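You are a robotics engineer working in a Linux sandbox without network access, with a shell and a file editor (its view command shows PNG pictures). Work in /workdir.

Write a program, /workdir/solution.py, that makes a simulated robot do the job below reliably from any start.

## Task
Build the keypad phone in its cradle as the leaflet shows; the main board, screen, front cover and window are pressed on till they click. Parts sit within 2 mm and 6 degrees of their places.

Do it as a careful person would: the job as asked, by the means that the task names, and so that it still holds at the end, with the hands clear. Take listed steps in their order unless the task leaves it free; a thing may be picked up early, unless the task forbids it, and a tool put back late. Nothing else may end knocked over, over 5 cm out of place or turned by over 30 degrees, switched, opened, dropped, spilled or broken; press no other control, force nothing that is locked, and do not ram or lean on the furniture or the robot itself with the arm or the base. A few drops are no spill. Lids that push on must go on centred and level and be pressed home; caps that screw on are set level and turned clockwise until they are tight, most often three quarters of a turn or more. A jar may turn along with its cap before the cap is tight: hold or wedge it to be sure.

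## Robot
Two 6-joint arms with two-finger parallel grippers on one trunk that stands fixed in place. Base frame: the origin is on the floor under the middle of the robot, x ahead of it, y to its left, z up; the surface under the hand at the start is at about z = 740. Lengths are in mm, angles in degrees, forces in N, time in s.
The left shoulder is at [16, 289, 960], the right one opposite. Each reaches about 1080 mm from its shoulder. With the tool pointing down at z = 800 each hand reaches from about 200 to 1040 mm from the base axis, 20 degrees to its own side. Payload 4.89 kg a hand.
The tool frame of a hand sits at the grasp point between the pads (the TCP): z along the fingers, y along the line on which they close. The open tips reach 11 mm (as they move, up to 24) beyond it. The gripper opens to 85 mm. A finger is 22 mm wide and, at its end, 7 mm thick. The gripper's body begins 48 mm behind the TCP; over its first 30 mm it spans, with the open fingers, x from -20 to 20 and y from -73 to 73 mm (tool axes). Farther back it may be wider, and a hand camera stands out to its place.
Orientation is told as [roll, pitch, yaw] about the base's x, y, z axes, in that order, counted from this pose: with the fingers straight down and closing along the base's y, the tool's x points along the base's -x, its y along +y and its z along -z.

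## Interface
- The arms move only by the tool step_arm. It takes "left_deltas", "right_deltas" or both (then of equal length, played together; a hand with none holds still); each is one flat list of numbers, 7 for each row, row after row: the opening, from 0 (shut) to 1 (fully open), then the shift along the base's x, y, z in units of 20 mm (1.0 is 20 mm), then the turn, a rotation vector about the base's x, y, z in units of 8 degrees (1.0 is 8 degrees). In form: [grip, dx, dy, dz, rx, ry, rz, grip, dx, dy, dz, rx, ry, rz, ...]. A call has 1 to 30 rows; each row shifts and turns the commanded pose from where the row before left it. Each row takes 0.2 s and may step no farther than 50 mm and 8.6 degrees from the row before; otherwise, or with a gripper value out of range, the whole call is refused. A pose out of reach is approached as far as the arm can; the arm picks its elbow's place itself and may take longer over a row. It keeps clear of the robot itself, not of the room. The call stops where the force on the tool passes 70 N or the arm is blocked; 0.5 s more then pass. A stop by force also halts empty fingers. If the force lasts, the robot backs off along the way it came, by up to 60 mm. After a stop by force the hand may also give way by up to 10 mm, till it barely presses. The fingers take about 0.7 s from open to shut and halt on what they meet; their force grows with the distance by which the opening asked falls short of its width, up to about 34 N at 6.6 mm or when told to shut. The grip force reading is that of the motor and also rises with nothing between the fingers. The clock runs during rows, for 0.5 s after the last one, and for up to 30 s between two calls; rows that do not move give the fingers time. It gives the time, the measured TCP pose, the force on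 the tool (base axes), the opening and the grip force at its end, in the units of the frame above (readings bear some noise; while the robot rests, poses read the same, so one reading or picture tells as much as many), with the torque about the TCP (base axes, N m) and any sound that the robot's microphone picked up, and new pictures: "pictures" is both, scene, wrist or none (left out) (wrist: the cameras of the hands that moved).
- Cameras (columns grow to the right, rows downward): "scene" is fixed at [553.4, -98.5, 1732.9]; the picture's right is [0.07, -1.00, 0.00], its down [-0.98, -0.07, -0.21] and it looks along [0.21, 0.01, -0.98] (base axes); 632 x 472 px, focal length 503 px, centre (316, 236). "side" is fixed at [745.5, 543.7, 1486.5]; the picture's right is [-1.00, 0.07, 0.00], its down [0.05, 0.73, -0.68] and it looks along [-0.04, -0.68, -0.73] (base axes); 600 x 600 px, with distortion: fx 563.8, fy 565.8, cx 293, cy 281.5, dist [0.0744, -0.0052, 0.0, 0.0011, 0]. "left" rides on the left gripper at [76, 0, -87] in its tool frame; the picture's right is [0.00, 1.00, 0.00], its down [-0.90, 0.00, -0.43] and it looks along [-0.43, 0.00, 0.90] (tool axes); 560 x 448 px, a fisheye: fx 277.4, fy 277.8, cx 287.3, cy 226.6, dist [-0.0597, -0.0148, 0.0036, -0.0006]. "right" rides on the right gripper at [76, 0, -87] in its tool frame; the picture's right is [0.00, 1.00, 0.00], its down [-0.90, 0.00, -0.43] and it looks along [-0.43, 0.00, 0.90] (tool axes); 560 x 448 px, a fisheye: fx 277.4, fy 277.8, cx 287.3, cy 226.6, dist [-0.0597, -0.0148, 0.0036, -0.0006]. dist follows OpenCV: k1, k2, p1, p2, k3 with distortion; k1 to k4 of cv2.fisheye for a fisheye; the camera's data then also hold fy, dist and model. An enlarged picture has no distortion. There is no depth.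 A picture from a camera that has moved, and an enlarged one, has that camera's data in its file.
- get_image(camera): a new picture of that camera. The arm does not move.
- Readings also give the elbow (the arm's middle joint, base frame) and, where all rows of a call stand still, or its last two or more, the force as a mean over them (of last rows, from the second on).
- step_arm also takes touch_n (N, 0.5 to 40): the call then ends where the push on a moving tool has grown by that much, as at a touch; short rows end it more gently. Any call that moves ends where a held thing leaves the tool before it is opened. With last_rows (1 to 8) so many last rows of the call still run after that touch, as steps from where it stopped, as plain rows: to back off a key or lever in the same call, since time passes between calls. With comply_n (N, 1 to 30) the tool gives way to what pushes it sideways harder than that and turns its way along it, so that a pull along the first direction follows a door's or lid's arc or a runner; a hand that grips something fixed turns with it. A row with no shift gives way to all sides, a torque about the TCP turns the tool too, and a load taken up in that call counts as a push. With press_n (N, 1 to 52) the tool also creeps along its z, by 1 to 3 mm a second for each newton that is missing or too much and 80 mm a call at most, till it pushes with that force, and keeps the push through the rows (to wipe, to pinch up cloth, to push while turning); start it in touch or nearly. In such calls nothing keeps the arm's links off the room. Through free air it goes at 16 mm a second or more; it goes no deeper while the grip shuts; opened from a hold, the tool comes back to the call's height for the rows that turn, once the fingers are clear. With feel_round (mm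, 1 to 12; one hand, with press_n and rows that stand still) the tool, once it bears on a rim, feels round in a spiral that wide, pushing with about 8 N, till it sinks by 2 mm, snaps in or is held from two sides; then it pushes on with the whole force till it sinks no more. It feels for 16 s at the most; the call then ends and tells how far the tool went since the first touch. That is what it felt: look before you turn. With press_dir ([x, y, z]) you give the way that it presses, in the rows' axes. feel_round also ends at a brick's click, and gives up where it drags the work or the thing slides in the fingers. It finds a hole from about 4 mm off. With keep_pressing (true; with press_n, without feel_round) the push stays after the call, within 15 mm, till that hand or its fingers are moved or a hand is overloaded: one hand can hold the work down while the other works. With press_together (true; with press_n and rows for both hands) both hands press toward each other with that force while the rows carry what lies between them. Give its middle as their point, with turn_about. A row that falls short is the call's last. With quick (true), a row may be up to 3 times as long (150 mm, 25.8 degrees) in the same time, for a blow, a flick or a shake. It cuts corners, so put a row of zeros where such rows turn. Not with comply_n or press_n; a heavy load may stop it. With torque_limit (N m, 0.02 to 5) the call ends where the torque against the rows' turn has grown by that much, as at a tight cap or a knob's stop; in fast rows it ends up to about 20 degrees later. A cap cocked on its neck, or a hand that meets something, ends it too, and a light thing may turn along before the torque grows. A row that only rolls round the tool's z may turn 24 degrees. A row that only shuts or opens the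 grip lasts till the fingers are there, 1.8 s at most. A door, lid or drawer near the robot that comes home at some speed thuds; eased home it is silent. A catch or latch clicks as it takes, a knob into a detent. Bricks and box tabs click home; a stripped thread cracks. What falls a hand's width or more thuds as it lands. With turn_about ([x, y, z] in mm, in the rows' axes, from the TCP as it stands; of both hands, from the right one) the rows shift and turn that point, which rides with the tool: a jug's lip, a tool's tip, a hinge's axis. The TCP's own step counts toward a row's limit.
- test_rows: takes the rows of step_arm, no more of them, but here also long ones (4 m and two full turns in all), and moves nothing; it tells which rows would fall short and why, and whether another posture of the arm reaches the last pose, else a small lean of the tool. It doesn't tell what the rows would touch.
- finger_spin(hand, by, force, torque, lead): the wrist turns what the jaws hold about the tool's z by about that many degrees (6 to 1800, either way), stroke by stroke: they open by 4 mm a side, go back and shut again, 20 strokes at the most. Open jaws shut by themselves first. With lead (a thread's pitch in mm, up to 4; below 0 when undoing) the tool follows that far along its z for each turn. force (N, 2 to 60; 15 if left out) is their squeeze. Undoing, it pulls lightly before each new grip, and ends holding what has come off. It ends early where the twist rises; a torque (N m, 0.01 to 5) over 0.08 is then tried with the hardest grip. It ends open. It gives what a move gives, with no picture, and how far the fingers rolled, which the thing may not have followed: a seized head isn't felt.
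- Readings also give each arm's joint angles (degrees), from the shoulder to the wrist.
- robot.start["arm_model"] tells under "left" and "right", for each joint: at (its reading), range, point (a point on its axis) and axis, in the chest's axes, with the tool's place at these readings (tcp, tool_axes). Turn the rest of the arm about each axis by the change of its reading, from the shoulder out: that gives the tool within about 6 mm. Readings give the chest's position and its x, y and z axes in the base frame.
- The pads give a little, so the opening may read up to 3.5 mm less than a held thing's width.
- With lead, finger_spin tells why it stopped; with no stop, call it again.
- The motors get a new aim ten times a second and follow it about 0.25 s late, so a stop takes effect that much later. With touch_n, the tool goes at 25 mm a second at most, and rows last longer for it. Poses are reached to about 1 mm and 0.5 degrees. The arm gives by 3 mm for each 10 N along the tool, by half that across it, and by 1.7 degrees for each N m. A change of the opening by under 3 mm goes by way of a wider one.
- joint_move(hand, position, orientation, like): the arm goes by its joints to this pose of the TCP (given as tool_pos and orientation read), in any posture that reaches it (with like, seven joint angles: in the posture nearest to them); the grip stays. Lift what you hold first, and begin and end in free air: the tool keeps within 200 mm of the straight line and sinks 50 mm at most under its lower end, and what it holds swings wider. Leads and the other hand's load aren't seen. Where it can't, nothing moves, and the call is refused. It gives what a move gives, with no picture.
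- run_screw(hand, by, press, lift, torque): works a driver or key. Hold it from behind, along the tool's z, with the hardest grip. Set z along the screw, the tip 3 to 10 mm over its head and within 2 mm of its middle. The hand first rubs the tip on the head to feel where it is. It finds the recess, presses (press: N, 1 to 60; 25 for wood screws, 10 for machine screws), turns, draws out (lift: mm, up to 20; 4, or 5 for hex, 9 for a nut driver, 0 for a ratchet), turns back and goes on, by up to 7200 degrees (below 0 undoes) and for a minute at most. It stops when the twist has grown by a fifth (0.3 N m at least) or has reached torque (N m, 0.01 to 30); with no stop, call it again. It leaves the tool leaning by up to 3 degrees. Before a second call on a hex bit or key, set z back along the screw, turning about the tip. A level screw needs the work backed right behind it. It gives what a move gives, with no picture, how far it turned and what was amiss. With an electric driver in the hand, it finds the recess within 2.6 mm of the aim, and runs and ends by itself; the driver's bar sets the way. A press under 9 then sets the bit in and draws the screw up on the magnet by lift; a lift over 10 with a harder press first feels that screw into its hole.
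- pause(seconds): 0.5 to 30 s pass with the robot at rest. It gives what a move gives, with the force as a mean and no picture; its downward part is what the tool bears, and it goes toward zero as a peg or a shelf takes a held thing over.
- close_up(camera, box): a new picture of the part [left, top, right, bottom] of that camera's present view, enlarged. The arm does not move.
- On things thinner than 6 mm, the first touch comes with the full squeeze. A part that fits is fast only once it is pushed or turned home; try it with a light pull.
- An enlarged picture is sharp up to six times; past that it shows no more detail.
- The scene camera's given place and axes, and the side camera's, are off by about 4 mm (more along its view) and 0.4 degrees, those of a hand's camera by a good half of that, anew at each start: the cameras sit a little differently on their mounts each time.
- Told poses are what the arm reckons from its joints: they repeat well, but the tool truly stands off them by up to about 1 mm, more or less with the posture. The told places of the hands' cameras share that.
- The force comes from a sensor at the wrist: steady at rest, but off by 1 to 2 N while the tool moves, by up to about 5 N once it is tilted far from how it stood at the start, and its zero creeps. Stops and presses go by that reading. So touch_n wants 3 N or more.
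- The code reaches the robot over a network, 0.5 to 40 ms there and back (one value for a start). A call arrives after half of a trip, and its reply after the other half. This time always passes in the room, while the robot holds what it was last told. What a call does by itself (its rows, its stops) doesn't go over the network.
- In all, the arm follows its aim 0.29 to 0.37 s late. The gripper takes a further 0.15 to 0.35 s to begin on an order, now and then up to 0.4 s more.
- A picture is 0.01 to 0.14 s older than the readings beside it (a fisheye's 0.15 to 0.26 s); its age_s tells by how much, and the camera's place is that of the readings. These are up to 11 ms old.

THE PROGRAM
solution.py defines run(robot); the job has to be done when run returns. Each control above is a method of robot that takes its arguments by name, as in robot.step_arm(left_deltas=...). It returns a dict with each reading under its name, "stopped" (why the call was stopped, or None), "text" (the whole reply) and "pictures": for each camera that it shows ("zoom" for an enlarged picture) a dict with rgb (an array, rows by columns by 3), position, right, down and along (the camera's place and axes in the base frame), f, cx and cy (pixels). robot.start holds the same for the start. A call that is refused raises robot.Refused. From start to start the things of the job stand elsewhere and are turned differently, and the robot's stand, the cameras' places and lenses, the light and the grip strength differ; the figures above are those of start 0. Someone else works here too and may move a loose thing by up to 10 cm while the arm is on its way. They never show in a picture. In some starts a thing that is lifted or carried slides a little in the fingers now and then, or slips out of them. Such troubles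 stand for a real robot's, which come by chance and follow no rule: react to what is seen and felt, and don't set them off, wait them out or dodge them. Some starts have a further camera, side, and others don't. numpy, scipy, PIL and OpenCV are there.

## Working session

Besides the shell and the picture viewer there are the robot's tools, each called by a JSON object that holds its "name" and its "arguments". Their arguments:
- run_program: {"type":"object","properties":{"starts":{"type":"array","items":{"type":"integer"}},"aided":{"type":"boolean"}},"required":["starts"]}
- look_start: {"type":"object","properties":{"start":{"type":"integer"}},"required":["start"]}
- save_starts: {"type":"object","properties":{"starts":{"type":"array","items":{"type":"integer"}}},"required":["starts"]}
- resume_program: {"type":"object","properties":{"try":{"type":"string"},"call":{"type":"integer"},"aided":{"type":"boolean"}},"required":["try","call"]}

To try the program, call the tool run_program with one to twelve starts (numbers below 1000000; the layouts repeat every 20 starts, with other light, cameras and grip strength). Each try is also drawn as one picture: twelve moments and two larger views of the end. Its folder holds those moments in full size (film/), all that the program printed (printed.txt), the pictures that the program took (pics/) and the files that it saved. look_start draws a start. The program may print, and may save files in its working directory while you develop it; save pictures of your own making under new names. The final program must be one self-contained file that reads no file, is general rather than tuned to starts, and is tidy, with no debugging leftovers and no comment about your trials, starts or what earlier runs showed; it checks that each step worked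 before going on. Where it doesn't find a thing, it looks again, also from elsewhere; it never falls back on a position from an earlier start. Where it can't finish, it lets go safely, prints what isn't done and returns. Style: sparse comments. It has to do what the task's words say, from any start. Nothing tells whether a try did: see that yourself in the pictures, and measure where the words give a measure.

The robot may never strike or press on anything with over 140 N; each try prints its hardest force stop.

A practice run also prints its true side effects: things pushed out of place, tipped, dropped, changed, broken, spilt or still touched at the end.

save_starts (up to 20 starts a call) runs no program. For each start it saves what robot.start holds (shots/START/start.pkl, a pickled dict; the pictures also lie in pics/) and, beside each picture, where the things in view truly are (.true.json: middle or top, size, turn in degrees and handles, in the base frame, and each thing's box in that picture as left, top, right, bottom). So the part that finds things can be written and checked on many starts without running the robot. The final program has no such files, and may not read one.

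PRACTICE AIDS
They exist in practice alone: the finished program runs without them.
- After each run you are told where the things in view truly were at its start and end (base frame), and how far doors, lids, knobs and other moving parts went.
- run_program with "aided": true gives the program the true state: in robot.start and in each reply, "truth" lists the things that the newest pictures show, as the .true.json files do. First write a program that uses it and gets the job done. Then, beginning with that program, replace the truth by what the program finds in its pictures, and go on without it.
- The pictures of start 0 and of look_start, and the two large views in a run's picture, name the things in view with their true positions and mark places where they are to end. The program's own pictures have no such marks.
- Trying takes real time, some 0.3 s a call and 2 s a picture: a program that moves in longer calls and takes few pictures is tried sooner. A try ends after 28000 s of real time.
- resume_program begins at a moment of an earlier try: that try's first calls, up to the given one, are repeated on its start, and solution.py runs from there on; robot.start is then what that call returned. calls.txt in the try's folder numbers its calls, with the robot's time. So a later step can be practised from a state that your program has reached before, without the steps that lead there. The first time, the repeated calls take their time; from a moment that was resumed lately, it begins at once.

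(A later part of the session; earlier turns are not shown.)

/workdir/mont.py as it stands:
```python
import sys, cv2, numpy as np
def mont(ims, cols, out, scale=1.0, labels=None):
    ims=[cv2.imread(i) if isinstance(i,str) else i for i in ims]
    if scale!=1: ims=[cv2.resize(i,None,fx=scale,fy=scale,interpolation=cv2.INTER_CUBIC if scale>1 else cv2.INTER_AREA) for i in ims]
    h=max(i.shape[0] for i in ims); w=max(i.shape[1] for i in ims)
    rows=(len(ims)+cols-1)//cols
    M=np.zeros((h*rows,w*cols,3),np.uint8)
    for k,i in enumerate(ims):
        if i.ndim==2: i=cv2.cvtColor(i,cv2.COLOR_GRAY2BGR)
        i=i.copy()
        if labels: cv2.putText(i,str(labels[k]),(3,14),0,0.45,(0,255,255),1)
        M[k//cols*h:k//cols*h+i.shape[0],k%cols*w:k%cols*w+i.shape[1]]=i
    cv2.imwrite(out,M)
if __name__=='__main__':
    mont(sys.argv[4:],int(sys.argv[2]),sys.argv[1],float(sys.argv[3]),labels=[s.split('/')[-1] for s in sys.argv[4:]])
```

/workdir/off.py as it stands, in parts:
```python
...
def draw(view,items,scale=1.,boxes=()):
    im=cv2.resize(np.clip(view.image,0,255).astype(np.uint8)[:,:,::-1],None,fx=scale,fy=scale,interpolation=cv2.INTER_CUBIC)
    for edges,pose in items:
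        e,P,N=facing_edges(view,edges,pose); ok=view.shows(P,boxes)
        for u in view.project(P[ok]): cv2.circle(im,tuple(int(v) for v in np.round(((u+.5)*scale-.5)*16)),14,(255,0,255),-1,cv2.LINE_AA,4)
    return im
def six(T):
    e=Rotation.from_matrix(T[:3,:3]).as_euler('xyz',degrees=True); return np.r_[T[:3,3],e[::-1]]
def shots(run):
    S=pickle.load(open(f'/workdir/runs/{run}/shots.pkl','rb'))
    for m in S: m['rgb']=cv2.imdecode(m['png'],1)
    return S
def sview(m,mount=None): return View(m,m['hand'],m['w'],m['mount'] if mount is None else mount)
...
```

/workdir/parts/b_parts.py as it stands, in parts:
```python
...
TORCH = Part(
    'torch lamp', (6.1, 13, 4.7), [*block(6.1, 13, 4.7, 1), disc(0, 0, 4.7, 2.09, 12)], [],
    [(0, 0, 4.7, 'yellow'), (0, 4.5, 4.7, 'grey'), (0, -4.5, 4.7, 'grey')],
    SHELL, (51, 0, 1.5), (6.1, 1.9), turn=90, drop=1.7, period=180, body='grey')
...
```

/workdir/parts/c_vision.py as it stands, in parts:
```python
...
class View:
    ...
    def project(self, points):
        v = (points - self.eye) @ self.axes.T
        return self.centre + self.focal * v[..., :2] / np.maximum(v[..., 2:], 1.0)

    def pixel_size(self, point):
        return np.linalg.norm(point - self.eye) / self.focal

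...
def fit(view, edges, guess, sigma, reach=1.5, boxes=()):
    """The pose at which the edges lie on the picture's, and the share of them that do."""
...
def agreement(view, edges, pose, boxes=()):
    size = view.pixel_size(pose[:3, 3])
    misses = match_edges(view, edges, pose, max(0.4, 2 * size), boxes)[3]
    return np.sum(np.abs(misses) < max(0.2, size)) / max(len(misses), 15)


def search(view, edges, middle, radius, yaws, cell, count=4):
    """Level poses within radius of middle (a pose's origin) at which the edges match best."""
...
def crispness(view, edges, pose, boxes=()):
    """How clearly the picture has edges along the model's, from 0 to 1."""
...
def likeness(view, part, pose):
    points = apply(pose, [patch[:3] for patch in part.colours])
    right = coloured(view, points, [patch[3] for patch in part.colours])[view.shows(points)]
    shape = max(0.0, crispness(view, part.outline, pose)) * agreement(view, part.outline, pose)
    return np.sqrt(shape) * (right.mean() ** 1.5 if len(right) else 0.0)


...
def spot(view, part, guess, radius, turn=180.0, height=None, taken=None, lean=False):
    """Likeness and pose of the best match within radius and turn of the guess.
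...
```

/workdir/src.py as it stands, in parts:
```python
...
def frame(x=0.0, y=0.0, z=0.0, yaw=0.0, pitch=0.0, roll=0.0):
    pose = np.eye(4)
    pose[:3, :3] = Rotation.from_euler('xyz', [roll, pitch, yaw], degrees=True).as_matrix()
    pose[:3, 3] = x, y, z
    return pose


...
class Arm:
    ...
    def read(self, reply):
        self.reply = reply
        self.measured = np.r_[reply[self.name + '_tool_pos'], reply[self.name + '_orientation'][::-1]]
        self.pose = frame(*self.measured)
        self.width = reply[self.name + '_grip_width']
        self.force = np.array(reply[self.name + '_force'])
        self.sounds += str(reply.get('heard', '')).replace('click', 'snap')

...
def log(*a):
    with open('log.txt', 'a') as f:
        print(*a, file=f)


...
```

```bash
cd /workdir; sed -n 300,570p parts/e_job.py; cat x_drop.py; cat build.py; cat off.py show.py crop.py after.sh
```

```text
        return grip

    def hold_for(self, part, grip):
        """The hand's pose on the part; its camera looks at the phone from the middle if the wrist allows."""
        options = []
        for half in (0, 180):
            for lean in (grip.lean, -grip.lean if grip.lean < 35 else grip.lean):
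                hold = grip.pose @ frame(0, 0, grip.tips, half, lean) @ frame(-11 * np.sign(lean), 0, tip_length(grip.width))
                options.append((self.arm.strain(self.places[part] @ hold) + half / 180 * np.sign(part.seat[0]), hold))
        return min(options, key=first)[1]

    def pick(self, part, grip):
        arm, pose, width = self.arm, self.places[part], grip.width
        hold = self.hold_for(part, grip)
        goal = pose @ hold
        arm.travel(raised(goal, part.size[2] + 4), width + 9)
        grounded = arm.lower(arm.aim[2] - goal[2, 3], step=2.0)
        if not grounded:
            arm.settle(goal, (2, 2, 0.25, 2, 2, 2))
        elif arm.measured[2] > goal[2, 3] + 3:
            raise Trouble(f'the fingers met something by the {part.name}')
        pose, share = fit(arm.look(part.surround(pose, 4)), part.edges, pose, part.flat)
        held = between(arm.pose, pose)
        log('  open fingers', round(share, 2), numbers(held), 'grounded' * grounded)  #DEV
        if share < (0.45 if part.small else 0.2):
            raise Trouble(f'the {part.name} is not between the fingers')
        arm.set_opening(max(width - (5 if grounded else 3.5), 0.2))
        if not arm.gripping or abs(arm.width - width) > 2:
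            arm.set_opening(width + 9)
            raise Trouble(f'the fingers missed the {part.name}')
        arm.held = np.linalg.inv(hold)
        arm.held[:3, 3] = held[0, 3], 0, held[2, 3]
        if part.apart(self.homes.get(part, pose), pose) < 8:
            self.homes[part] = level(pose)
        self.tried = []
        arm.rise(12)

    def release(self):
        self.arm.held = None
        self.arm.set_opening(self.arm.width + 1.5)
        self.arm.rise(14)

    def set_down(self, part, pose):
        arm = self.arm
        pose = min((pose, pose @ frame(yaw=180)), key=lambda pose: arm.strain(pose @ np.linalg.inv(arm.held)))
        arm.travel(raised(pose, 7) @ np.linalg.inv(arm.held))
        arm.lower(7.5)
        self.places[part] = pose
        self.release()

    def bare_spot(self, part):
        """A place on the bare mat, within reach of both arms."""
        TAG[0] = 'bare spot ' + part.name  #DEV
        view = self.overlook(frame(640, np.sign(self.arm.shoulder[1]), TABLE), 190)
        yaw = yaw_of(self.places[CRADLE])
        spots = [frame(x, y, TABLE, yaw) for x in range(540, 760, 20) for y in range(-140, 160, 20)]

        def merit(place):
            points = np.concatenate([part.surround(place, margin) for margin in (-2, 5, 15, 25, 35, 45)])
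            spare = min(arm.spare_reach(place[:3, 3]) for arm in self.arms)
            return coloured(view, points, ['green']).mean() + min(spare, 60) / 500

        return max(spots, key=merit)

    def shift(self, part, grip, goal):
        self.pick(part, grip)
        self.set_down(part, goal)

    def roll(self, form):
        """Rolls a tumbled part on to its next side, on the bare mat and always the same way round."""
        arm, place, turn = self.arm, self.places[form], 90 - form.turn
        yaw = np.copysign(105, arm.shoulder[1])
        if place[2, 3] > TABLE + 2 or abs(wrap(yaw_of(place) + turn - yaw, 180)) > 15 or self.tried:
            self.shift(form, self.choose_grip(form), frame(*self.bare_spot(form)[:3, 3], yaw - turn))
            return
        self.tried.append('roll')
        self.pick(form, Grip(turn, 0, max(form.size[:2]), -0.6, 58))
        corner = frame(*place[:3, 3], arm.aim[3], -18) @ frame(-11, 0, tip_length(arm.width))
        arm.move(raised(corner, 18))
        arm.lower(18)
        self.release()

    def place(self, part):
        TAG[0] = 'place ' + part.name  #DEV
        arm, above = self.arm, frame(z=part.hover)
        arm.travel(arm.cradle @ self.seat_of(part) @ above @ np.linalg.inv(arm.held))
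        self.see_hold(part)
        seat = self.see_phone(part)[0]
        angle = np.degrees(0.2 / part.radius)
        for _ in range(3):
            arm.settle(seat @ above @ np.linalg.inv(arm.held), (0.25, 0.25, 1, angle, 2 * angle, 2 * angle))
            if self.see_hold(part) < 0.45:
                break
        goal = numbers(seat @ frame(z=part.drop) @ np.linalg.inv(arm.held))
        touched = arm.lower(part.hover - part.drop)
        for attempt in range(4 * part.small):
            miss = arm.measured - goal
            if np.abs(miss[:2]).max() < 0.28 + 0.05 * attempt:
                break
            arm.follow([arm.aim + [0, 0, 2, 0, 0, 0], arm.aim + [*miss[:2] * -0.8, 4, 0, 0, 0]])
            touched = arm.lower(arm.aim[2] - goal[2])
        log('  DOWN', part.name, touched, numbers(between(seat, arm.pose @ arm.held)), 'F', arm.force)  #DEV
        if not arm.gripping:
            raise Trouble(f'the {part.name} slipped')
        self.release()

    def press_home(self, part, seat, slack):
        """Tells whether the part has clicked, or lies as low as it should."""
        arm = self.arm
        excess = self.feel(frame(*apply(seat, part.press), self.square_yaw(part)))
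        log('  TAP', part.name, round(excess, 2), self.is_fast(part))  #DEV
        if not part.clicks:
            arm.rise(8)
            return excess < 1.3 + slack
        for force in (8, 15, 24):
            arm.wait(5, press_n=force)
            log('  press', force, round(arm.tip_height - apply(seat, part.press)[2], 2), arm.force, self.is_fast(part))  #DEV
            if self.is_fast(part) or excess > 2.5:
                break
        arm.back_off()
        return self.is_fast(part)

    def refasten(self, part):
        if not self.is_fast(part) and not self.press_home(part, self.arm.cradle @ self.seat_of(part), 0):
            print('A catch has popped open and was not heard to take again.')

    def coax(self, part, seat, radius):
        """Slides the part to its seat under the fingertips, and rubs it round there."""
        arm, yaw = self.arm, self.square_yaw(part)
        off = between(seat, self.places[part])
        turn = wrap(yaw_of(off), part.period)
        start = apply(seat @ frame(*off[:2, 3], 0, turn), part.press)
        excess = self.feel(frame(*start, yaw + turn))
        log('  COAX', part.name, numbers(off), 'excess', round(excess, 2))  #DEV
        end = arm.aim + [*(apply(seat, part.press) - start)[:2], 0, -turn, 0, 0]
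        ring = [end + [radius * np.cos(a), radius * np.sin(a), 0, 0, 0, 0] for a in np.arange(13) * np.pi / 6]
        if not self.is_fast(part):
            arm.play([*np.linspace(arm.aim, end, 10), *ring, end, end], press_n=3)
        arm.back_off()

    def secure(self, part):
        """Presses the part home, and makes sure that it is."""
        for attempt in range(4):
            seat = self.inspect(part)
            astray = part.apart(seat, self.places[part])
            if (astray < 1.3 + 0.25 * attempt or self.is_fast(part)) and self.press_home(part, seat, 0.15 * attempt):
                return
            if astray > NEAR or attempt == 3:
                break
            self.coax(part, seat, 1.1 + 0.5 * attempt)
        self.tried.append('coax')
        raise Trouble(f'the {part.name} is not in its seat')

    def recover(self, part):
        """Frees the hand, and finds the part again if it has fallen."""
        arm = self.arm
        arm.aim = arm.measured.copy()
        if arm.held is None:
            arm.back_off(15)
        elif arm.gripping:
            self.set_down(part, self.places[part])
        else:
            self.places[part], arm.held = arm.pose @ arm.held, None
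            arm.back_off(15)
            self.seek(part)

    def fetch(self, part):
        """Brings the part to its seat, by way of other places if it can't be taken there in the usual grip."""
        seat = self.places[CRADLE] @ self.seat_of(part)

        def spare(arm):
            return min(arm.spare_reach(seat[:3, 3]), arm.spare_reach(self.places[part][:3, 3]))

        form = part
        for _ in range(12):
            if form is part:
                turn = yaw_of(between(seat, self.places[part]))
                self.places[part] = self.places[part] @ frame(yaw=wrap(turn, part.period) - turn)
                arm = max((arm for arm in self.arms if arm.cradle is not None), key=spare)
                self.use(arm if spare(arm) > 3 else self.nearest_arm(self.places[part][:3, 3]))
            form = self.size_up(part)
            if form is not part:
                self.roll(form)
                continue
            near = part.apart(seat, self.places[part]) < NEAR
            if near and (self.places[part][2, 3] < seat[2, 3] + 0.8 or 'coax' not in self.tried):
                return
            grip = self.choose_grip(part)
            if self.arm is arm and spare(arm) > 3 and grip.kind == usual_grip(part).kind:
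                self.pick(part, grip)
                self.place(part)
                return
            stand = part.rim < 2 and self.arm.spare_reach(self.homes[part][:3, 3]) > 3 and spare(arm) > 3
            self.shift(part, grip, self.homes[part] if stand else self.bare_spot(part))
        raise Trouble(f'the {part.name} would not lie right')

    def fit_in(self, part):
        log('PART', part.name)  #DEV
        if part not in self.places:
            self.before = self.overlook(self.places[CRADLE], 100)
            self.places[part] = self.kit
            self.seek(part)
        if not self.is_fast(part):
            self.fetch(part)
        self.secure(part)
        if SCREEN in self.built:
            self.refasten(SCREEN)

    def persist(self, step, thing):
        troubled = False
        for _ in range(10):
            try:
                if troubled:
                    self.recover(thing)
                return step(thing)
            except Trouble as trouble:
                print(f'Trouble: {trouble}.')
                log('TROUBLE', trouble)  #DEV
                troubled = True
        raise Trouble('it gave up')

    def build(self):
        self.persist(self.find, [CRADLE] + [part for part in ORDER if not part.small])
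        self.places[CRADLE] = self.places[CRADLE] @ frame(yaw=180 * (wrap(yaw_of(self.places[CRADLE])) > 0))
        if abs(wrap(yaw_of(self.places[NUMBER_KEYS]) - yaw_of(self.places[SCREEN]))) > 90:
            self.places[NUMBER_KEYS] = self.places[NUMBER_KEYS] @ frame(yaw=180)
        middle = (self.places[BATTERY] + self.places[BOARD])[:3, 3] / 2
        for part in (BOARD, WINDOW):
            self.homes[part] = frame(*self.places[part][:2, 3], TABLE + 11, yaw_of(self.places[part]))
        self.kit = frame(*middle, yaw_of(self.places[BATTERY]))
        for arm in self.arms:
            if arm.spare_reach(self.places[CRADLE][:3, 3]) > 5:
                self.persist(self.calibrate, arm)
        self.assemble(ORDER)
        self.arm.park()
        self.refasten(WINDOW)

    def assemble(self, parts):
        for part in parts:
            state(self, part)  #DEV
            self.tried = []
            self.persist(self.fit_in, part)
            self.built.append(part)
            for arm in self.arms:
                arm.sounds = ''

    def clear_hands(self):
        for arm in sorted(self.arms, key=lambda arm: arm is not self.arm):
            with suppress(Trouble):
                if arm.held is not None:
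                    arm.lower(40)
                    arm.held = None
                    arm.set_opening(arm.width + 6)
                    arm.back_off(15)
            with suppress(Trouble):
                arm.park()


def run(robot):
    job = Job(robot)
    try:
        job.build()
    except (Trouble, robot.Refused) as trouble:
        print(f'Stopped: {trouble}.')
    finally:  #DEV
        dump()  #DEV
    job.clear_hands()
    left = [part.name for part in ORDER if part not in job.built]
    print(f'Not built in: {", ".join(left)}.' if left else 'The phone is built.')
_place = Job.place
_done = set()
_rng = [None]
WHICH = lambda part: True


def place(self, part):
    arm = self.arm
    if _rng[0] is None:
        _rng[0] = np.random.default_rng(int(abs(arm.robot.start['left_tool_pos'][0]) * 1000) + SEED)
    rng = _rng[0]
    if part in _done or not WHICH(part):
        return _place(self, part)
    _done.add(part)
    goal = numbers(arm.cradle @ self.seat_of(part) @ np.linalg.inv(arm.held))
    span = np.linalg.norm((goal - arm.aim)[:2])
    left = rng.uniform(0, 70) if rng.random() < 0.6 else rng.uniform(0, span)
    goal[2] = CARRY - arm.held[2, 3]
    top = arm.aim.copy(); top[2] = goal[2]
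    at = goal + (top - goal) * min(1, (left + 10) / span)
    end = goal + (top - goal) * min(1, max(0, left - 20) / span)
    arm.move(frame(*top), frame(*at), step=28)
    arm.opening = arm.width + 2
    arm.play([*np.linspace(at, end, 4)[1:], end, end])
    arm.look(around(arm.pose[:3, 3], 60))
    log('  LET GO', part.name, round(left), 'mm before the seat')
    raise Trouble('test drop')


Job.place = place
SEED = 0
"""build.py [dev|final] [main file]: joins parts/*.py into src.py and solution.py"""
import sys,glob,re
mode=sys.argv[1] if len(sys.argv)>1 else 'dev'
files=sorted(glob.glob('/workdir/parts/*.py'))
s=''.join(open(f).read() for f in files)
open('/workdir/src.py','w').write(s)
for extra in sys.argv[2:]: s+='\n\n'+open(extra).read()
if mode=='final':
    s=re.sub(r'#DEV\{.*?#DEV\}\n','',s,flags=re.S)
    s=''.join(l for l in s.splitlines(True) if '#DEV' not in l)
    s=re.sub(r'\n{4,}','\n\n\n',s).rstrip()+'\n'
if mode!='src': open('/workdir/solution.py','w').write(s)
import importlib,pickle,sys,time
import numpy as np,cv2
import src
from src import *
from mont import mont
np.set_printoptions(suppress=True,linewidth=200,precision=2)
def hand_of(m): return frame(*m['tp'],m['to'][2],m['to'][1],m['to'][0])
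def view_of(m,mount=np.zeros(6)): return View(m,hand_of(m),m['w'],mount)
def draw(view,items,scale=1.,boxes=()):
    im=cv2.resize(np.clip(view.image,0,255).astype(np.uint8)[:,:,::-1],None,fx=scale,fy=scale,interpolation=cv2.INTER_CUBIC)
    for edges,pose in items:
        e,P,N=facing_edges(view,edges,pose); ok=view.shows(P,boxes)
        for u in view.project(P[ok]): cv2.circle(im,tuple(int(v) for v in np.round(((u+.5)*scale-.5)*16)),14,(255,0,255),-1,cv2.LINE_AA,4)
    return im
def six(T):
    e=Rotation.from_matrix(T[:3,:3]).as_euler('xyz',degrees=True); return np.r_[T[:3,3],e[::-1]]
def shots(run):
    S=pickle.load(open(f'/workdir/runs/{run}/shots.pkl','rb'))
    for m in S: m['rgb']=cv2.imdecode(m['png'],1)
    return S
def sview(m,mount=None): return View(m,m['hand'],m['w'],m['mount'] if mount is None else mount)
TN={'back shell':SHELL,'slim battery':BATTERY,'round loudspeaker':SPEAKER,'vibration motor':MOTOR,'square camera':LENS,'torch lamp':TORCH,'earpiece':EARPIECE,'microphone':MIC,'number keypad':NUMBER_KEYS,'call keypad':CALL_KEYS,'main board':BOARD,'small screen':SCREEN,'front cover':COVER,'screen window':WINDOW}
def tposes(i):
    import dev
    return {TN[k]:frame(*t['centre'][:2],t['foot_top_z'][0],t['yaw']) for k,t in dev.truth(i%20).items() if k in TN}
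"""show.py run i j k ...: montage of kept pictures"""
from off import *
import glob
S=shots(glob.glob(f'runs/{sys.argv[1]}*')[0][5:]); I=[int(a) for a in sys.argv[2:]]
mont([S[i]['rgb'][:,:,::-1] for i in I],min(3,len(I)) if len(I)<7 else 4,'v/a.png',.9 if len(I)<7 else .7,[f"{i} {S[i]['tag']}" for i in I])
"""crop.py radius_mm  run:pic:x:y:z ... : montage of crops about base-frame points"""
from off import *
import glob
r_mm=float(sys.argv[1]); ims=[];labs=[];C={}
for a in sys.argv[2:]:
    run,pics,*p=a.split(':')
    if run not in C: C[run]=shots(glob.glob(f'runs/{run}*')[0][5:])
    for i in map(int,pics.split(',')):
        m=C[run][i]; v=sview(m)
        P=np.array(p,float) if p else apply(m['hand'],(0,0,-25.))
        c=v.project(P).astype(int); r=int(r_mm/v.pixel_size(P))
        im=np.pad(m['rgb'][:,:,::-1],((600,600),(600,600),(0,0)))[c[1]+600-r:c[1]+600+r,c[0]+600-r:c[0]+600+r]
        ims.append(cv2.resize(im,(360,360),interpolation=cv2.INTER_CUBIC)); labs.append(f'{run[4:]} {i} {m["tag"][:14]}')
mont(ims,min(4,len(ims)),'v/a.png',1,labs)
#!/bin/bash
# after.sh RUN 'part' lines: log from the test drop of that part
grep -v -e '^      #' -e '  seen' -e 'phone:' -e '^PART' /workdir/runs/$1/log.txt | sed -n "/LET GO $2/,\$p" | sed -E 's/ box .*//; s/ +/ /g; s/np.float64\(([-0-9]+\.[0-9]{1,2})[0-9]*\)/\1/g; s/(lean=-?[0-9]+\)) .*/\1/; s/ -?0\.( |\])/ 0\1/g; s/array//g; s/(\.[0-9])[0-9]+( |\]|,)/\1\2/g; s/ moved \[[^]]*\]//' | cut -c1-120 | tr '\n' '|' | sed 's/| \[picture \([0-9]*\)[^|]*/ <\1>/g' | tr '|' '\n' | sed -E 's/(<[0-9]+>)( <[0-9]+>)+( <[0-9]+>)/\1..\3/' | head -${3:-30}
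```

```bash
cd /workdir; python3 build.py src; python3 crop.py 40 039_start41:85,86,87:739:-127:758; cp v/a.png v/b1.png; python3 crop.py 40 039_start2:121,123,125,127,130,133; cp v/a.png v/b2.png; ./after.sh 039_start2 camera 40; ./after.sh 039_start7 loudspeaker 30
```

```text
 LET GO camera 12 mm before the seat
TROUBLE test drop <121>
 changes [([655.0, -75.3, 754.1]), ([660.4, -15.2, 754.1]), ([660.0, -59.0, 754.1])]
 seek camera 0.8 [658.8 -76.8 745.3 -8.3 0 0. ] 4 <122>
 locate camera 0.9 [652.1 -77.6 747.0 172.7 0 0. ] (11, 11, 5)
 felt 8.3 pose [653.1 -75.9 755.4 171.8 0 0. ] 0.68
 grip Grip(turn=90, shift=0, width=11, tips=2.0, lean=32) <123> <124>
 open fingers 0.4 [-12.0 0.8 -25.9 89.5 0.1 31.8 ] 
TROUBLE the fingers missed the camera <125>
 locate camera 0.8 [654.1 -74.5 754.3 175.2 0 0. ] (11, 11, 5)
 felt -1.0 pose [654.0 -74.8 753.3 175.3 0 0. ] 0.95
 grip Grip(turn=90, shift=0, width=11, tips=4.1, lean=32) <126> <127>
 open fingers 0.8 [-12.9 0.5 -27.8 89.9 0.1 31.9 ] 
TROUBLE the fingers missed the camera <128>
 locate camera 0.9 [654.2 -74.6 754. -5.0 0 -0. ] (11, 11, 5)
 felt -0.5 pose [654.1 -74.8 753.4 -5.0 0 -0. ] 1.0
 grip Grip(turn=0, shift=0, width=11, tips=5.3, lean=32) <129> <130>
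 open fingers 0.8 [-13.6 0.5 -28.9 -0.3 32.1 -0.1 ] 
TROUBLE the fingers missed the camera <131>
 locate camera 0.9 [654.3 -74.8 754. -94.9 0 -0. ] (11, 11, 5)
 felt -0.6 pose [654.2 -75.0 753.3 -94.9 0 -0. ] 0.98
 grip Grip(turn=0, shift=0, width=11, tips=4.1, lean=32) <132> <133>
 open fingers 0.7 [ -13.3 -0.0 -27.6 -180. -32. 0 ] 
TROUBLE the fingers missed the camera <134>
 locate camera 0.9 [654.3 -75.0 754.0 -95.3 0 -0. ] (11, 11, 5)
 felt -0.6 pose [654.3 -75.2 753.4 -95.1 0 -0. ] 0.98
 grip Grip(turn=0, shift=0, width=11, tips=4.6, lean=0) <135> <136>
 open fingers 0.8 [ -0.0 0.2 -29.0 179.7 -0.1 0.2 ] 
TROUBLE the fingers missed the camera <137>
 locate camera 0.9 [654.7 -74.4 754.3 175.1 0 0. ] (11, 11, 5)
 felt -0.9 pose [654.7 -74.7 753.3 175.1 0 0. ] 0.98
 grip Grip(turn=90, shift=0, width=11, tips=4.1, lean=32) <138> <139>
 open fingers 0.8 [-12.7 0.2 -27.8 90.1 -0.0 31.8 ] 
TROUBLE the fingers missed the camera <140>
 locate camera 0.9 [654.7 -74.3 754.0 -89.6 0 -0. ] (11, 11, 5)
 felt -0.7 pose [654.7 -74.5 753.3 -89.6 0 -0. ] 1.0
 grip Grip(turn=0, shift=0, width=11, tips=4.1, lean=32) <141> <142>
 open fingers 1.0 [ 13.3 -0.0 -27.9 0.1 -32.1 0.1] 
TROUBLE the fingers missed the camera <143>
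 locate camera 0.8 [ 654.8 -74.0 754.2 -179.5 0 0. ] (11, 11, 5)
 LET GO loudspeaker 144 mm before the seat
TROUBLE test drop <63>
 changes [] <64>.. <72>
 seek loudspeaker 0.3 [688.9 25.4 743.6 -90.5 0 -0. ] 10 <73>.. <81>
 locate loudspeaker 0.1 [674.5 145.6 738.4 -90. 0 0. ]  <82>.. <90>
 seek loudspeaker 0.3 [688.5 25.2 743.4 -90. 0 -0. ] 10 <91>.. <98>
TROUBLE the loudspeaker was not where it had been <99>
 locate loudspeaker 0.1 [673.9 147.5 747.3 -90.5 0 0. ]  <100>.. <108>
 seek loudspeaker 0.3 [688.3 25.5 743.7 -90. 0 -0. ] 10 <109>.. <116>
TROUBLE the loudspeaker was not where it had been <117>
 locate loudspeaker 0.1 [674.5 147.3 744.3 -90. 0 0. ]  <118>.. <126>
 seek loudspeaker 0.3 [688.5 25.7 743.7 -90. 0 -0. ] 10 <127>.. <134>
TROUBLE the loudspeaker was not where it had been <135>
 locate loudspeaker 0.2 [707.7 332.1 747.7 -90. 0 -0. ]  <136>.. <144>
 seek loudspeaker 0.4 [703.3 335.8 744. -90. 0 -0. ] 10
TROUBLE the loudspeaker was not where it had been <145>
 locate loudspeaker 0.2 [703.7 335.6 749.7 -91. 0 0. ]  <146>.. <154>
 seek loudspeaker 0.4 [700.9 336.7 747.0 -90.5 0 -0. ] 10 <155>.. <162>
TROUBLE the loudspeaker was not where it had been <163>
 locate loudspeaker 0.1 [675.1 145.8 738.4 -90. 0 0. ]  <164>.. <172>
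 seek loudspeaker 0.4 [688.3 25.7 743.5 -90. 0 -0. ] 10 <173>.. <180>
TROUBLE the loudspeaker was not where it had been <181>
 locate loudspeaker 0.1 [674.3 145.9 737.3 -90.5 0 0. ]  <182>.. <190>
 seek loudspeaker 0.3 [688.6 25.5 743.2 -90. 0 -0. ] 10 <191>.. <198>
TROUBLE the loudspeaker was not where it had been <199>
 locate loudspeaker 0.1 [674.4 145.9 739.1 -90. 0 -0. ]  <200>.. <208>
 seek loudspeaker 0.3 [687.8 25.7 744.2 -90. 0 -0. ] 10 <209>.. <216>
TROUBLE the loudspeaker was not where it had been <217>
 locate loudspeaker 0.1 [708.6 398.3 754.6 -90.5 0 0. ]  <218>.. <226>
 seek loudspeaker 0.4 [701.1 335.2 746.7 -90. 0 -0. ] 10
```

View /workdir/v/b1.png

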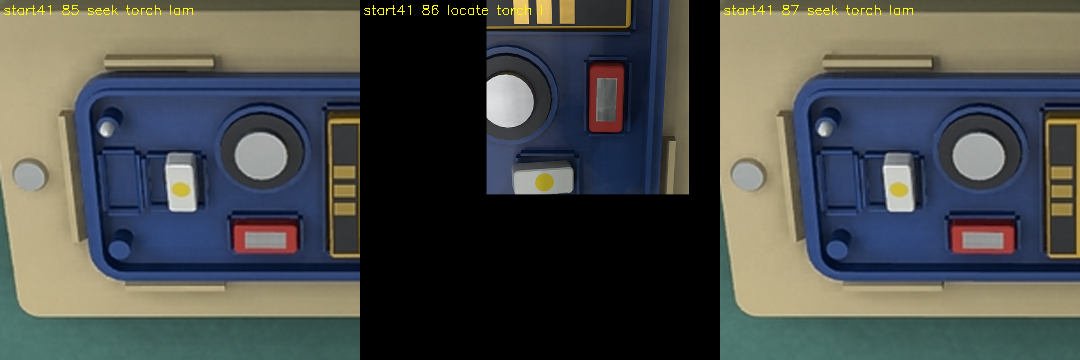

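View /workdir/v/b2.png

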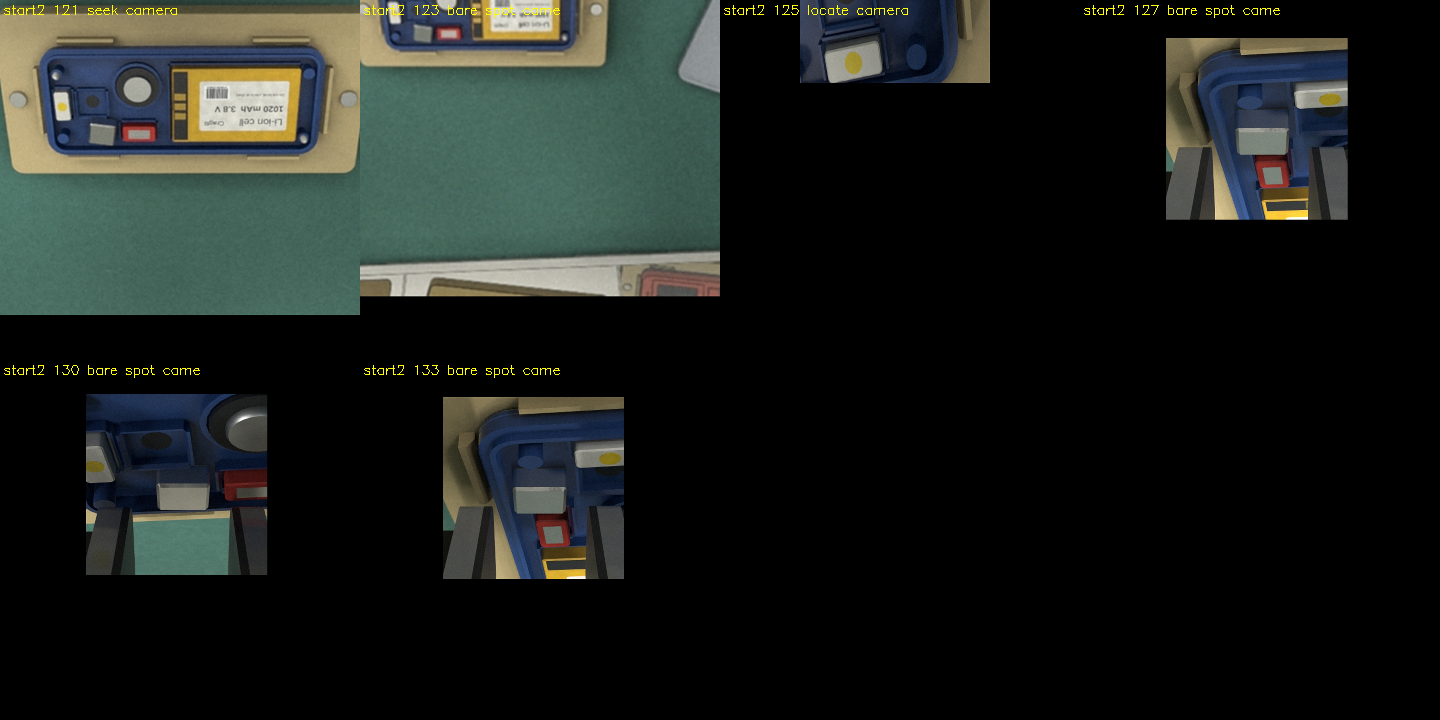

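```bash
cd /workdir; python3 crop.py 25 039_start7:64,65,66:689:25:743 039_start7:62 039_start5:105,106,108,110; ./after.sh 039_start5 camera 24;  ./after.sh 039_start41 torch 40
```

```text
 LET GO camera 24 mm before the seat
TROUBLE test drop <105>
 changes [([705.0, -73.9, 754.4])] <106>.. <114>
 seek camera 0.6 [703.9 -75.0 752.2 -91.0 0 0. ] 11 <115>
 locate camera 0.9 [ 702.9 -75.0 754.1 -179.7 0 0. ] (11, 11, 5)
TROUBLE the right arm fell short <116>
 locate camera 0.8 [ 702.9 -74.7 754.3 -179.6 0 0. ] (11, 11, 5)
TROUBLE the right arm fell short <117>
 locate camera 0.8 [702.8 -74.7 754.5 0.2 0 -0. ] (11, 11, 5)
 felt -0.8 pose [702.9 -75.0 753.7 0.3 0 -0. ] 0.95
 grip Grip(turn=90, shift=0, width=11, tips=4.1, lean=32) <118> <119>
 open fingers 0.9 [ 12.9 0.6 -27.7 90.3 -0.2 -32.1 ] 
TROUBLE the fingers missed the camera <120>
 locate camera 0.8 [702.5 -74.7 754.4 -89.7 0 0. ] (11, 11, 5)
 felt -0.7 pose [702.5 -75. 753.7 -89.5 0 0. ] 0.92
 grip Grip(turn=0, shift=0, width=11, tips=4.1, lean=32) <121> <122>
 open fingers 0.9 [ 13.3 -0.0 -27.4 -0.0 -32.2 0.1] 
TROUBLE the fingers missed the camera <123>
 locate camera 0.8 [ 703.5 -74.9 754.7 -178.9 0 0. ] (11, 11, 5)
TROUBLE the right arm fell short <124>
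 locate camera 0.8 [703.8 -74.9 754.8 -88.8 0 -0. ] (11, 11, 5)
 felt -0.7 pose [703.8 -75.1 754.1 -88.7 0 -0. ] 0.9
 grip Grip(turn=0, shift=0, width=11, tips=3.7, lean=32) <125> <126>
 open fingers 0.8 [ 13.4 0.3 -27.0 -0.2 -32. 0.4] 
 LET GO torch lamp 10 mm before the seat
TROUBLE test drop <85>
 changes [([ 741.0, -126.8 , 753.8]), ([ 752.0, -108.7, 753.8]), ([ 759.0, -110.2, 753.8])]
 seek torch lamp 0.7 [ 750.4 -108.6 759.0 179.9 0 0. ] 4 <86>
 locate torch lamp 0.1 [ 752.9 -105.2 767.4 179.4 0 -0. ] (6.1, 13, 4.7) <87>
 changes [([ 741.4, -127.2, 753.8])] <88>.. <92>
 seek torch lamp 0.7 [924.7 -56.2 748.2 100.1 0 -0. ] 7
TROUBLE the torch lamp was not where it had been <93>
 locate torch lamp 0.1 [920.3 -48.8 742.4 -73.5 0 -0. ]  <94>
 seek torch lamp 0.8 [939.4 -47.9 750.2 -84.9 0 0. ] 2
TROUBLE the torch lamp was not where it had been <95>
 locate torch lamp 0.0 [939.4 -47.9 750.2 -84.9 0 0. ]  <96>.. <99>
 seek torch lamp 0.8 [936.9 -50.8 748.0 -88.9 0 0. ] 5
TROUBLE the torch lamp was not where it had been <100>
 locate torch lamp 0.0 [936.9 -50.8 748.0 -88.9 0 0. ]  <101>
 seek torch lamp 0.8 [939.0 -47.9 750.4 -85.6 0 0. ] 2
TROUBLE the torch lamp was not where it had been <102>
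 locate torch lamp 0.0 [939.0 -47.9 750.4 -85.6 0 0. ]  <103>.. <106>
 seek torch lamp 0.8 [937.7 -66.4 748.6 -91.4 0 0. ] 5
TROUBLE the torch lamp was not where it had been <107>
 locate torch lamp 0.0 [937.7 -66.4 748.6 -91.4 0 0. ]  <108>
 seek torch lamp 0.8 [945.9 -60.0 750.4 -84.5 0 0. ] 2
TROUBLE the torch lamp was not where it had been <109>
 locate torch lamp 0.0 [945.9 -60.0 750.4 -84.5 0 0. ]  <110>
 seek torch lamp 0.8 [944.8 -52.5 751.1 -83.0 0 0. ] 2
TROUBLE the torch lamp was not where it had been <111>
 locate torch lamp 0.0 [944.8 -52.5 751.1 -83.0 0 0. ]  <112>
 seek torch lamp 0.7 [946.2 -45.7 749.2 -83.1 0 0. ] 2
TROUBLE the torch lamp was not where it had been <113>
 locate torch lamp 0.0 [946.2 -45.7 749.2 -83.1 0 0. ]  <114>
 seek torch lamp 0.7 [946.4 -55.0 750.1 -87.0 0 0. ] 2
TROUBLE the torch lamp was not where it had been
```

View /workdir/v/a.png

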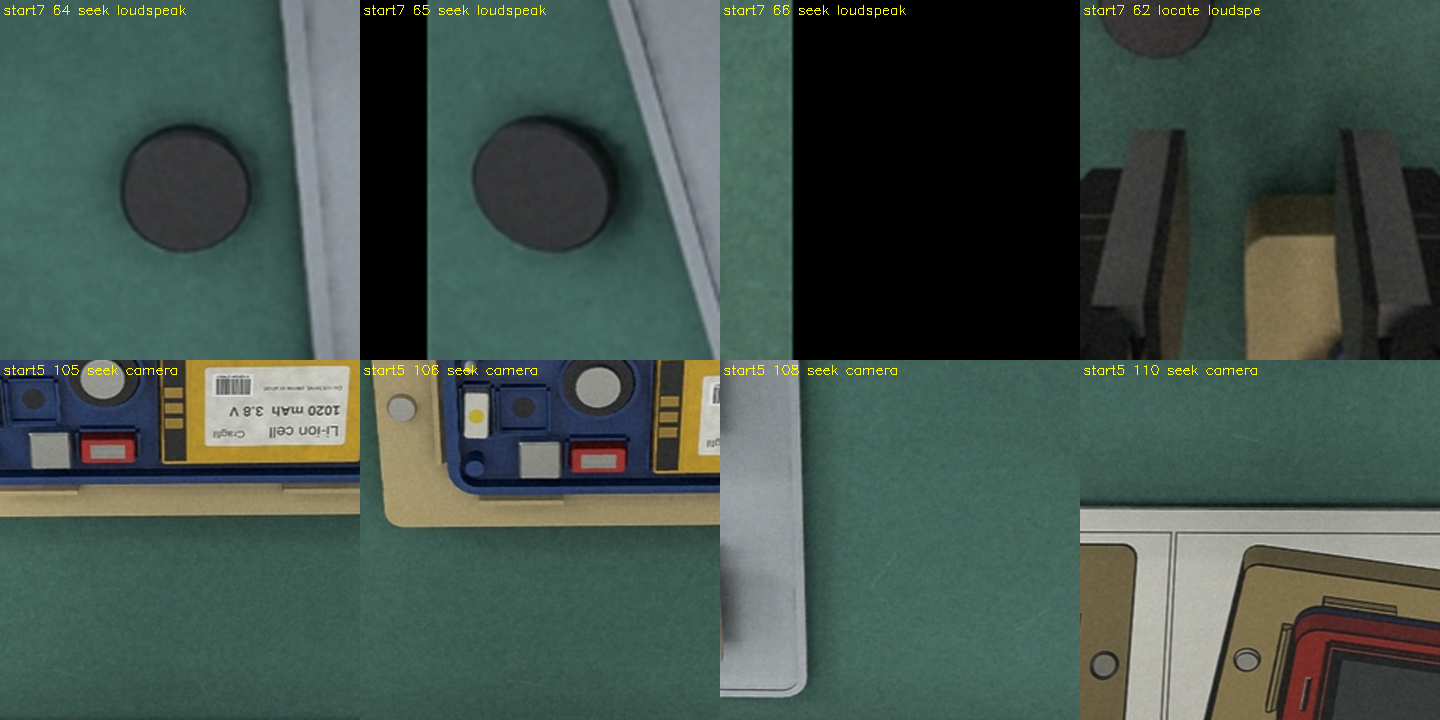

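```bash
cd /workdir; ls runs | sed 's/_start.*//' | sort | uniq -c | tr '\n' ' '; echo; python3 - <<'E'
import glob,re
for f in sorted(glob.glob('runs/*/log.txt')):
    L=open(f).read().split('\n'); part=None
    if 'LET GO' in ' '.join(L): continue
    for i,l in enumerate(L):
        if l.startswith('PART'): part=l[5:]
        if l.startswith('      #') and ('left the tool' in l or 'held thing' in l):
            m=re.search(r'at \[([^\]]*)\]',l); n=re.search(r'n=(\d+)',l).group(1)
            nxt=[re.sub(r' +',' ',x)[:95] for x in L[i+1:i+60] if x.startswith(('  seek','  locate','  felt'))][:3]
            print(f[5:-8],part,'n',n,' '.join(m.group(1).split()[:3]),'|',' | '.join(re.sub(r'(\.\d)\d',r'\1',x.replace(part or '','')).split('moved')[0] for x in nxt[2:3] or nxt[:1]))
E
```

```text
      1 002       1 003       1 004       1 005       1 006       1 007      10 008       1 009       1 010       1 011       1 012       1 013       1 014       1 015      12 016       1 017       1 018       1 019       1 020       1 021       1 022       1 023       2 024       4 025       1 026       1 027       1 028       8 029       1 030       1 031       1 032       1 033       4 034       1 035       1 036       1 037       8 038       4 039 
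020_start3 None n 3 663.9 253. 777.4 |  locate microphone 0.9 [609.8 218.8 751.4 -96.9 0. 0. ] 
020_start3 None n 3 620.1 295.8 777.7 |  locate microphone 0.9 [609.8 218.8 751.4 -96.9 0. 0. ] 
022_start3 main board n 11 573.6 226.6 806.5 | 
023_start3 main board n 7 690.5 10. 786.2 |  felt -1.3 pose [689.5 9.0 759.0 -89.7 0. 0. ] 0.7
025_start19 vibration motor n 13 853.4 91.6 787.1 |  felt -1.0 pose [857.6 97.7 758.2 -68.0 -0. 0. ] 0.9
025_start19 main board n 14 781.1 192.2 792.2 |  felt -1.4 pose [772.2 206.8 742.1 -93.7 0. -0. ] 0.6
025_start20 front cover n 5 789.1 -90.4 793.3 |  locate window 0.9 [ 760.9 -289.8 749.7 -101.6 -0. 0. ] 
025_start21 battery n 10 741.9 -61.8 798.5 |  felt 2.0 pose [742.8 -49.1 762.1 -87.9 7.9 5.2] 0.6
025_start21 vibration motor n 11 753.4 -108.2 786.9 |  felt -0.3 pose [750.9 -45.2 759.3 -76.9 -0. 0. ] 1.0
025_start21 vibration motor n 5 750.9 -45.2 791.9 |  locate  0.5 [750.1 -45.4 760.1 -76.7 -0. 0. ] 
025_start21 vibration motor n 5 749.9 -45.4 793.1 |  locate  0.5 [749.7 -45.6 759.9 -76.7 -0. -0. ] 
025_start21 vibration motor n 5 749.9 -45.3 794.9 |  locate  0.5 [749.9 -45.8 760.1 -76.8 -0. 0. ] 
025_start21 vibration motor n 5 749.5 -45.6 792.5 |  locate  0.5 [750.3 -45.8 760.4 -77.3 -0. 0. ] 
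025_start21 vibration motor n 5 749.9 -46.1 792.4 |  locate  0.5 [750.3 -45.8 760.4 -77.3 -0. 0. ] 
027_start22 None n 4 740.4 -99.8 767.6 |  locate window 0.5 [743.3 -99.7 738.4 -89.4 -0. -0. ] 
027_start22 None n 4 740.7 -0.7 770.2 |  locate main board 0.5 [740.5 -0.6 740.0 -89.8 0. -0. ] 
029_start25 window n 3 692.2 -64.3 790.3 |  locate  0.6 [690.6 -60.8 764.7 -91.4 0. -0. ] 
029_start26 front cover n 5 641.2 10. 789.5 |  locate window 0.6 [539.9 -19.7 739.3 -90.4 -0. -0. ] 
029_start27 battery n 11 739.2 -60.2 799.6 |  felt -0.3 pose [747.5 -44.0 760.7 -90.6 5.9 11.5] 0.9
029_start27 main board n 3 579.6 -121.8 764.7 |  locate screen 0.9 [ 812.6 -324.8 750.3 -108.3 0. -0. ] 
029_start28 back shell n 14 603.1 -1.3 795.7 |  felt 0.2 pose [593.4 3.0 739.9 -14.9 0. 0. ] 0.9
034_start29 main board n 14 635.3 146.1 792.8 |  felt -0.1 pose [623.7 162.3 747.0 -79.2 4.7 -6.9] 0.8
037_start27 microphone n 12 558.9 -143.5 776.7 |  felt -0.9 pose [ 576.9 -169.8 740.3 -28.9 0. -0. ] 1.0
038_start37 earpiece n 14 737.1 60.2 797.8 |  felt -4.6 pose [740.9 52.9 758.2 -89.8 -0. 0. ] 0.6
038_start37 number keypad n 13 735.1 11.8 796. |  seek  0.6 [ 730.7 -70. 750.5 -113.2 -15.2 -0.6]
038_start41 battery n 5 800.1 64.9 788.3 |  seek  0.7 [797.3 76.1 747.1 -98.2 -2.4 12.9]
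038_start44 front cover n 12 660.8 -48.8 798.8 |  seek  0.9 [ 615.6 -137.3 743.6 -110.4 0. -0. ]
```

```bash
cd /workdir; cat > t1.py <<'E'
from off import *
S=shots('039_start41')
ims=[]
for i in (85,87):
    v=sview(S[i]); tile=frame(741,-126.8,753.8,-90)
    print('px',v.pixel_size(tile[:3,3]))
    for form in [TORCH]+TORCH.tumbled:
        s,p=spot(v,form,tile,6,height=4,lean=True); print(i,form.size,round(s,2),six(p), round(crispness(v,form.outline,p),2), round(agreement(v,form.outline,p),2))
        best=(0,p)
        for pitch,roll in ((0,0),(0,14),(0,-14),(14,0),(-14,0)):
            q=fit(v,form.edges,p@frame(z=form.size[2])@frame(0,0,0,0,pitch,roll)@frame(z=-form.size[2]),(3,3,2,3,8,8),1.0)[0]
            l=likeness(v,form,q)
            if l>best[0]: best=l,q
        print('   aslant',round(best[0],2),six(best[1]), round(crispness(v,TORCH.mark,best[1]),2))
        for pp in (p,best[1]):
            c=v.project(tile[:3,3]).astype(int)*6
            ims.append(draw(v,[(form.edges,pp)],6)[c[1]-200:c[1]+200,c[0]-200:c[0]+200])
mont(ims[:6],3,'v/a.png',.8,['']*6)
E
python3 t1.py
```

```text
px 0.39654332515340507
85 (6.1, 13, 4.7) 0.76 [ 742.47 -127.77  749.27  -88.79   -0.     -0.  ] 0.95 0.6
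   aslant 0.98 [ 742.2  -128.2   748.53  -89.63   -4.2    -9.32] 0.96
85 (4.7, 13, 6.1) 0.42 [ 737.54 -126.98  755.97  -89.92    0.      0.  ] 0.55 0.69
   aslant 0.41 [ 737.48 -126.76  755.56  -92.09    3.73  -11.84] 0.36
85 (6.1, 13, 4.7) 0.41 [ 742.37 -127.73  749.47  -88.88   -0.     -0.  ] 0.94 0.61
   aslant 0.64 [ 742.97 -128.39  749.16  -89.48   -8.12   21.7 ] 0.09
px 0.398013709471496
87 (6.1, 13, 4.7) 0.74 [ 742.91 -128.38  748.9   -88.14   -0.     -0.  ] 0.93 0.59
   aslant 0.98 [ 742.55 -128.79  748.33  -89.     -4.02  -10.75] 0.97
87 (4.7, 13, 6.1) 0.37 [ 739.05 -127.28  757.31  -86.85    0.     -0.  ] 0.61 0.75
   aslant 0.41 [ 737.12 -127.28  756.87  -91.03    2.23  -13.2 ] 0.42
87 (6.1, 13, 4.7) 0.39 [ 743.18 -128.48  748.29  -88.08   -0.     -0.  ] 0.9 0.56
   aslant 0.63 [ 743.6  -129.16  748.35  -88.26   -8.99   20.8 ] 0.04
```

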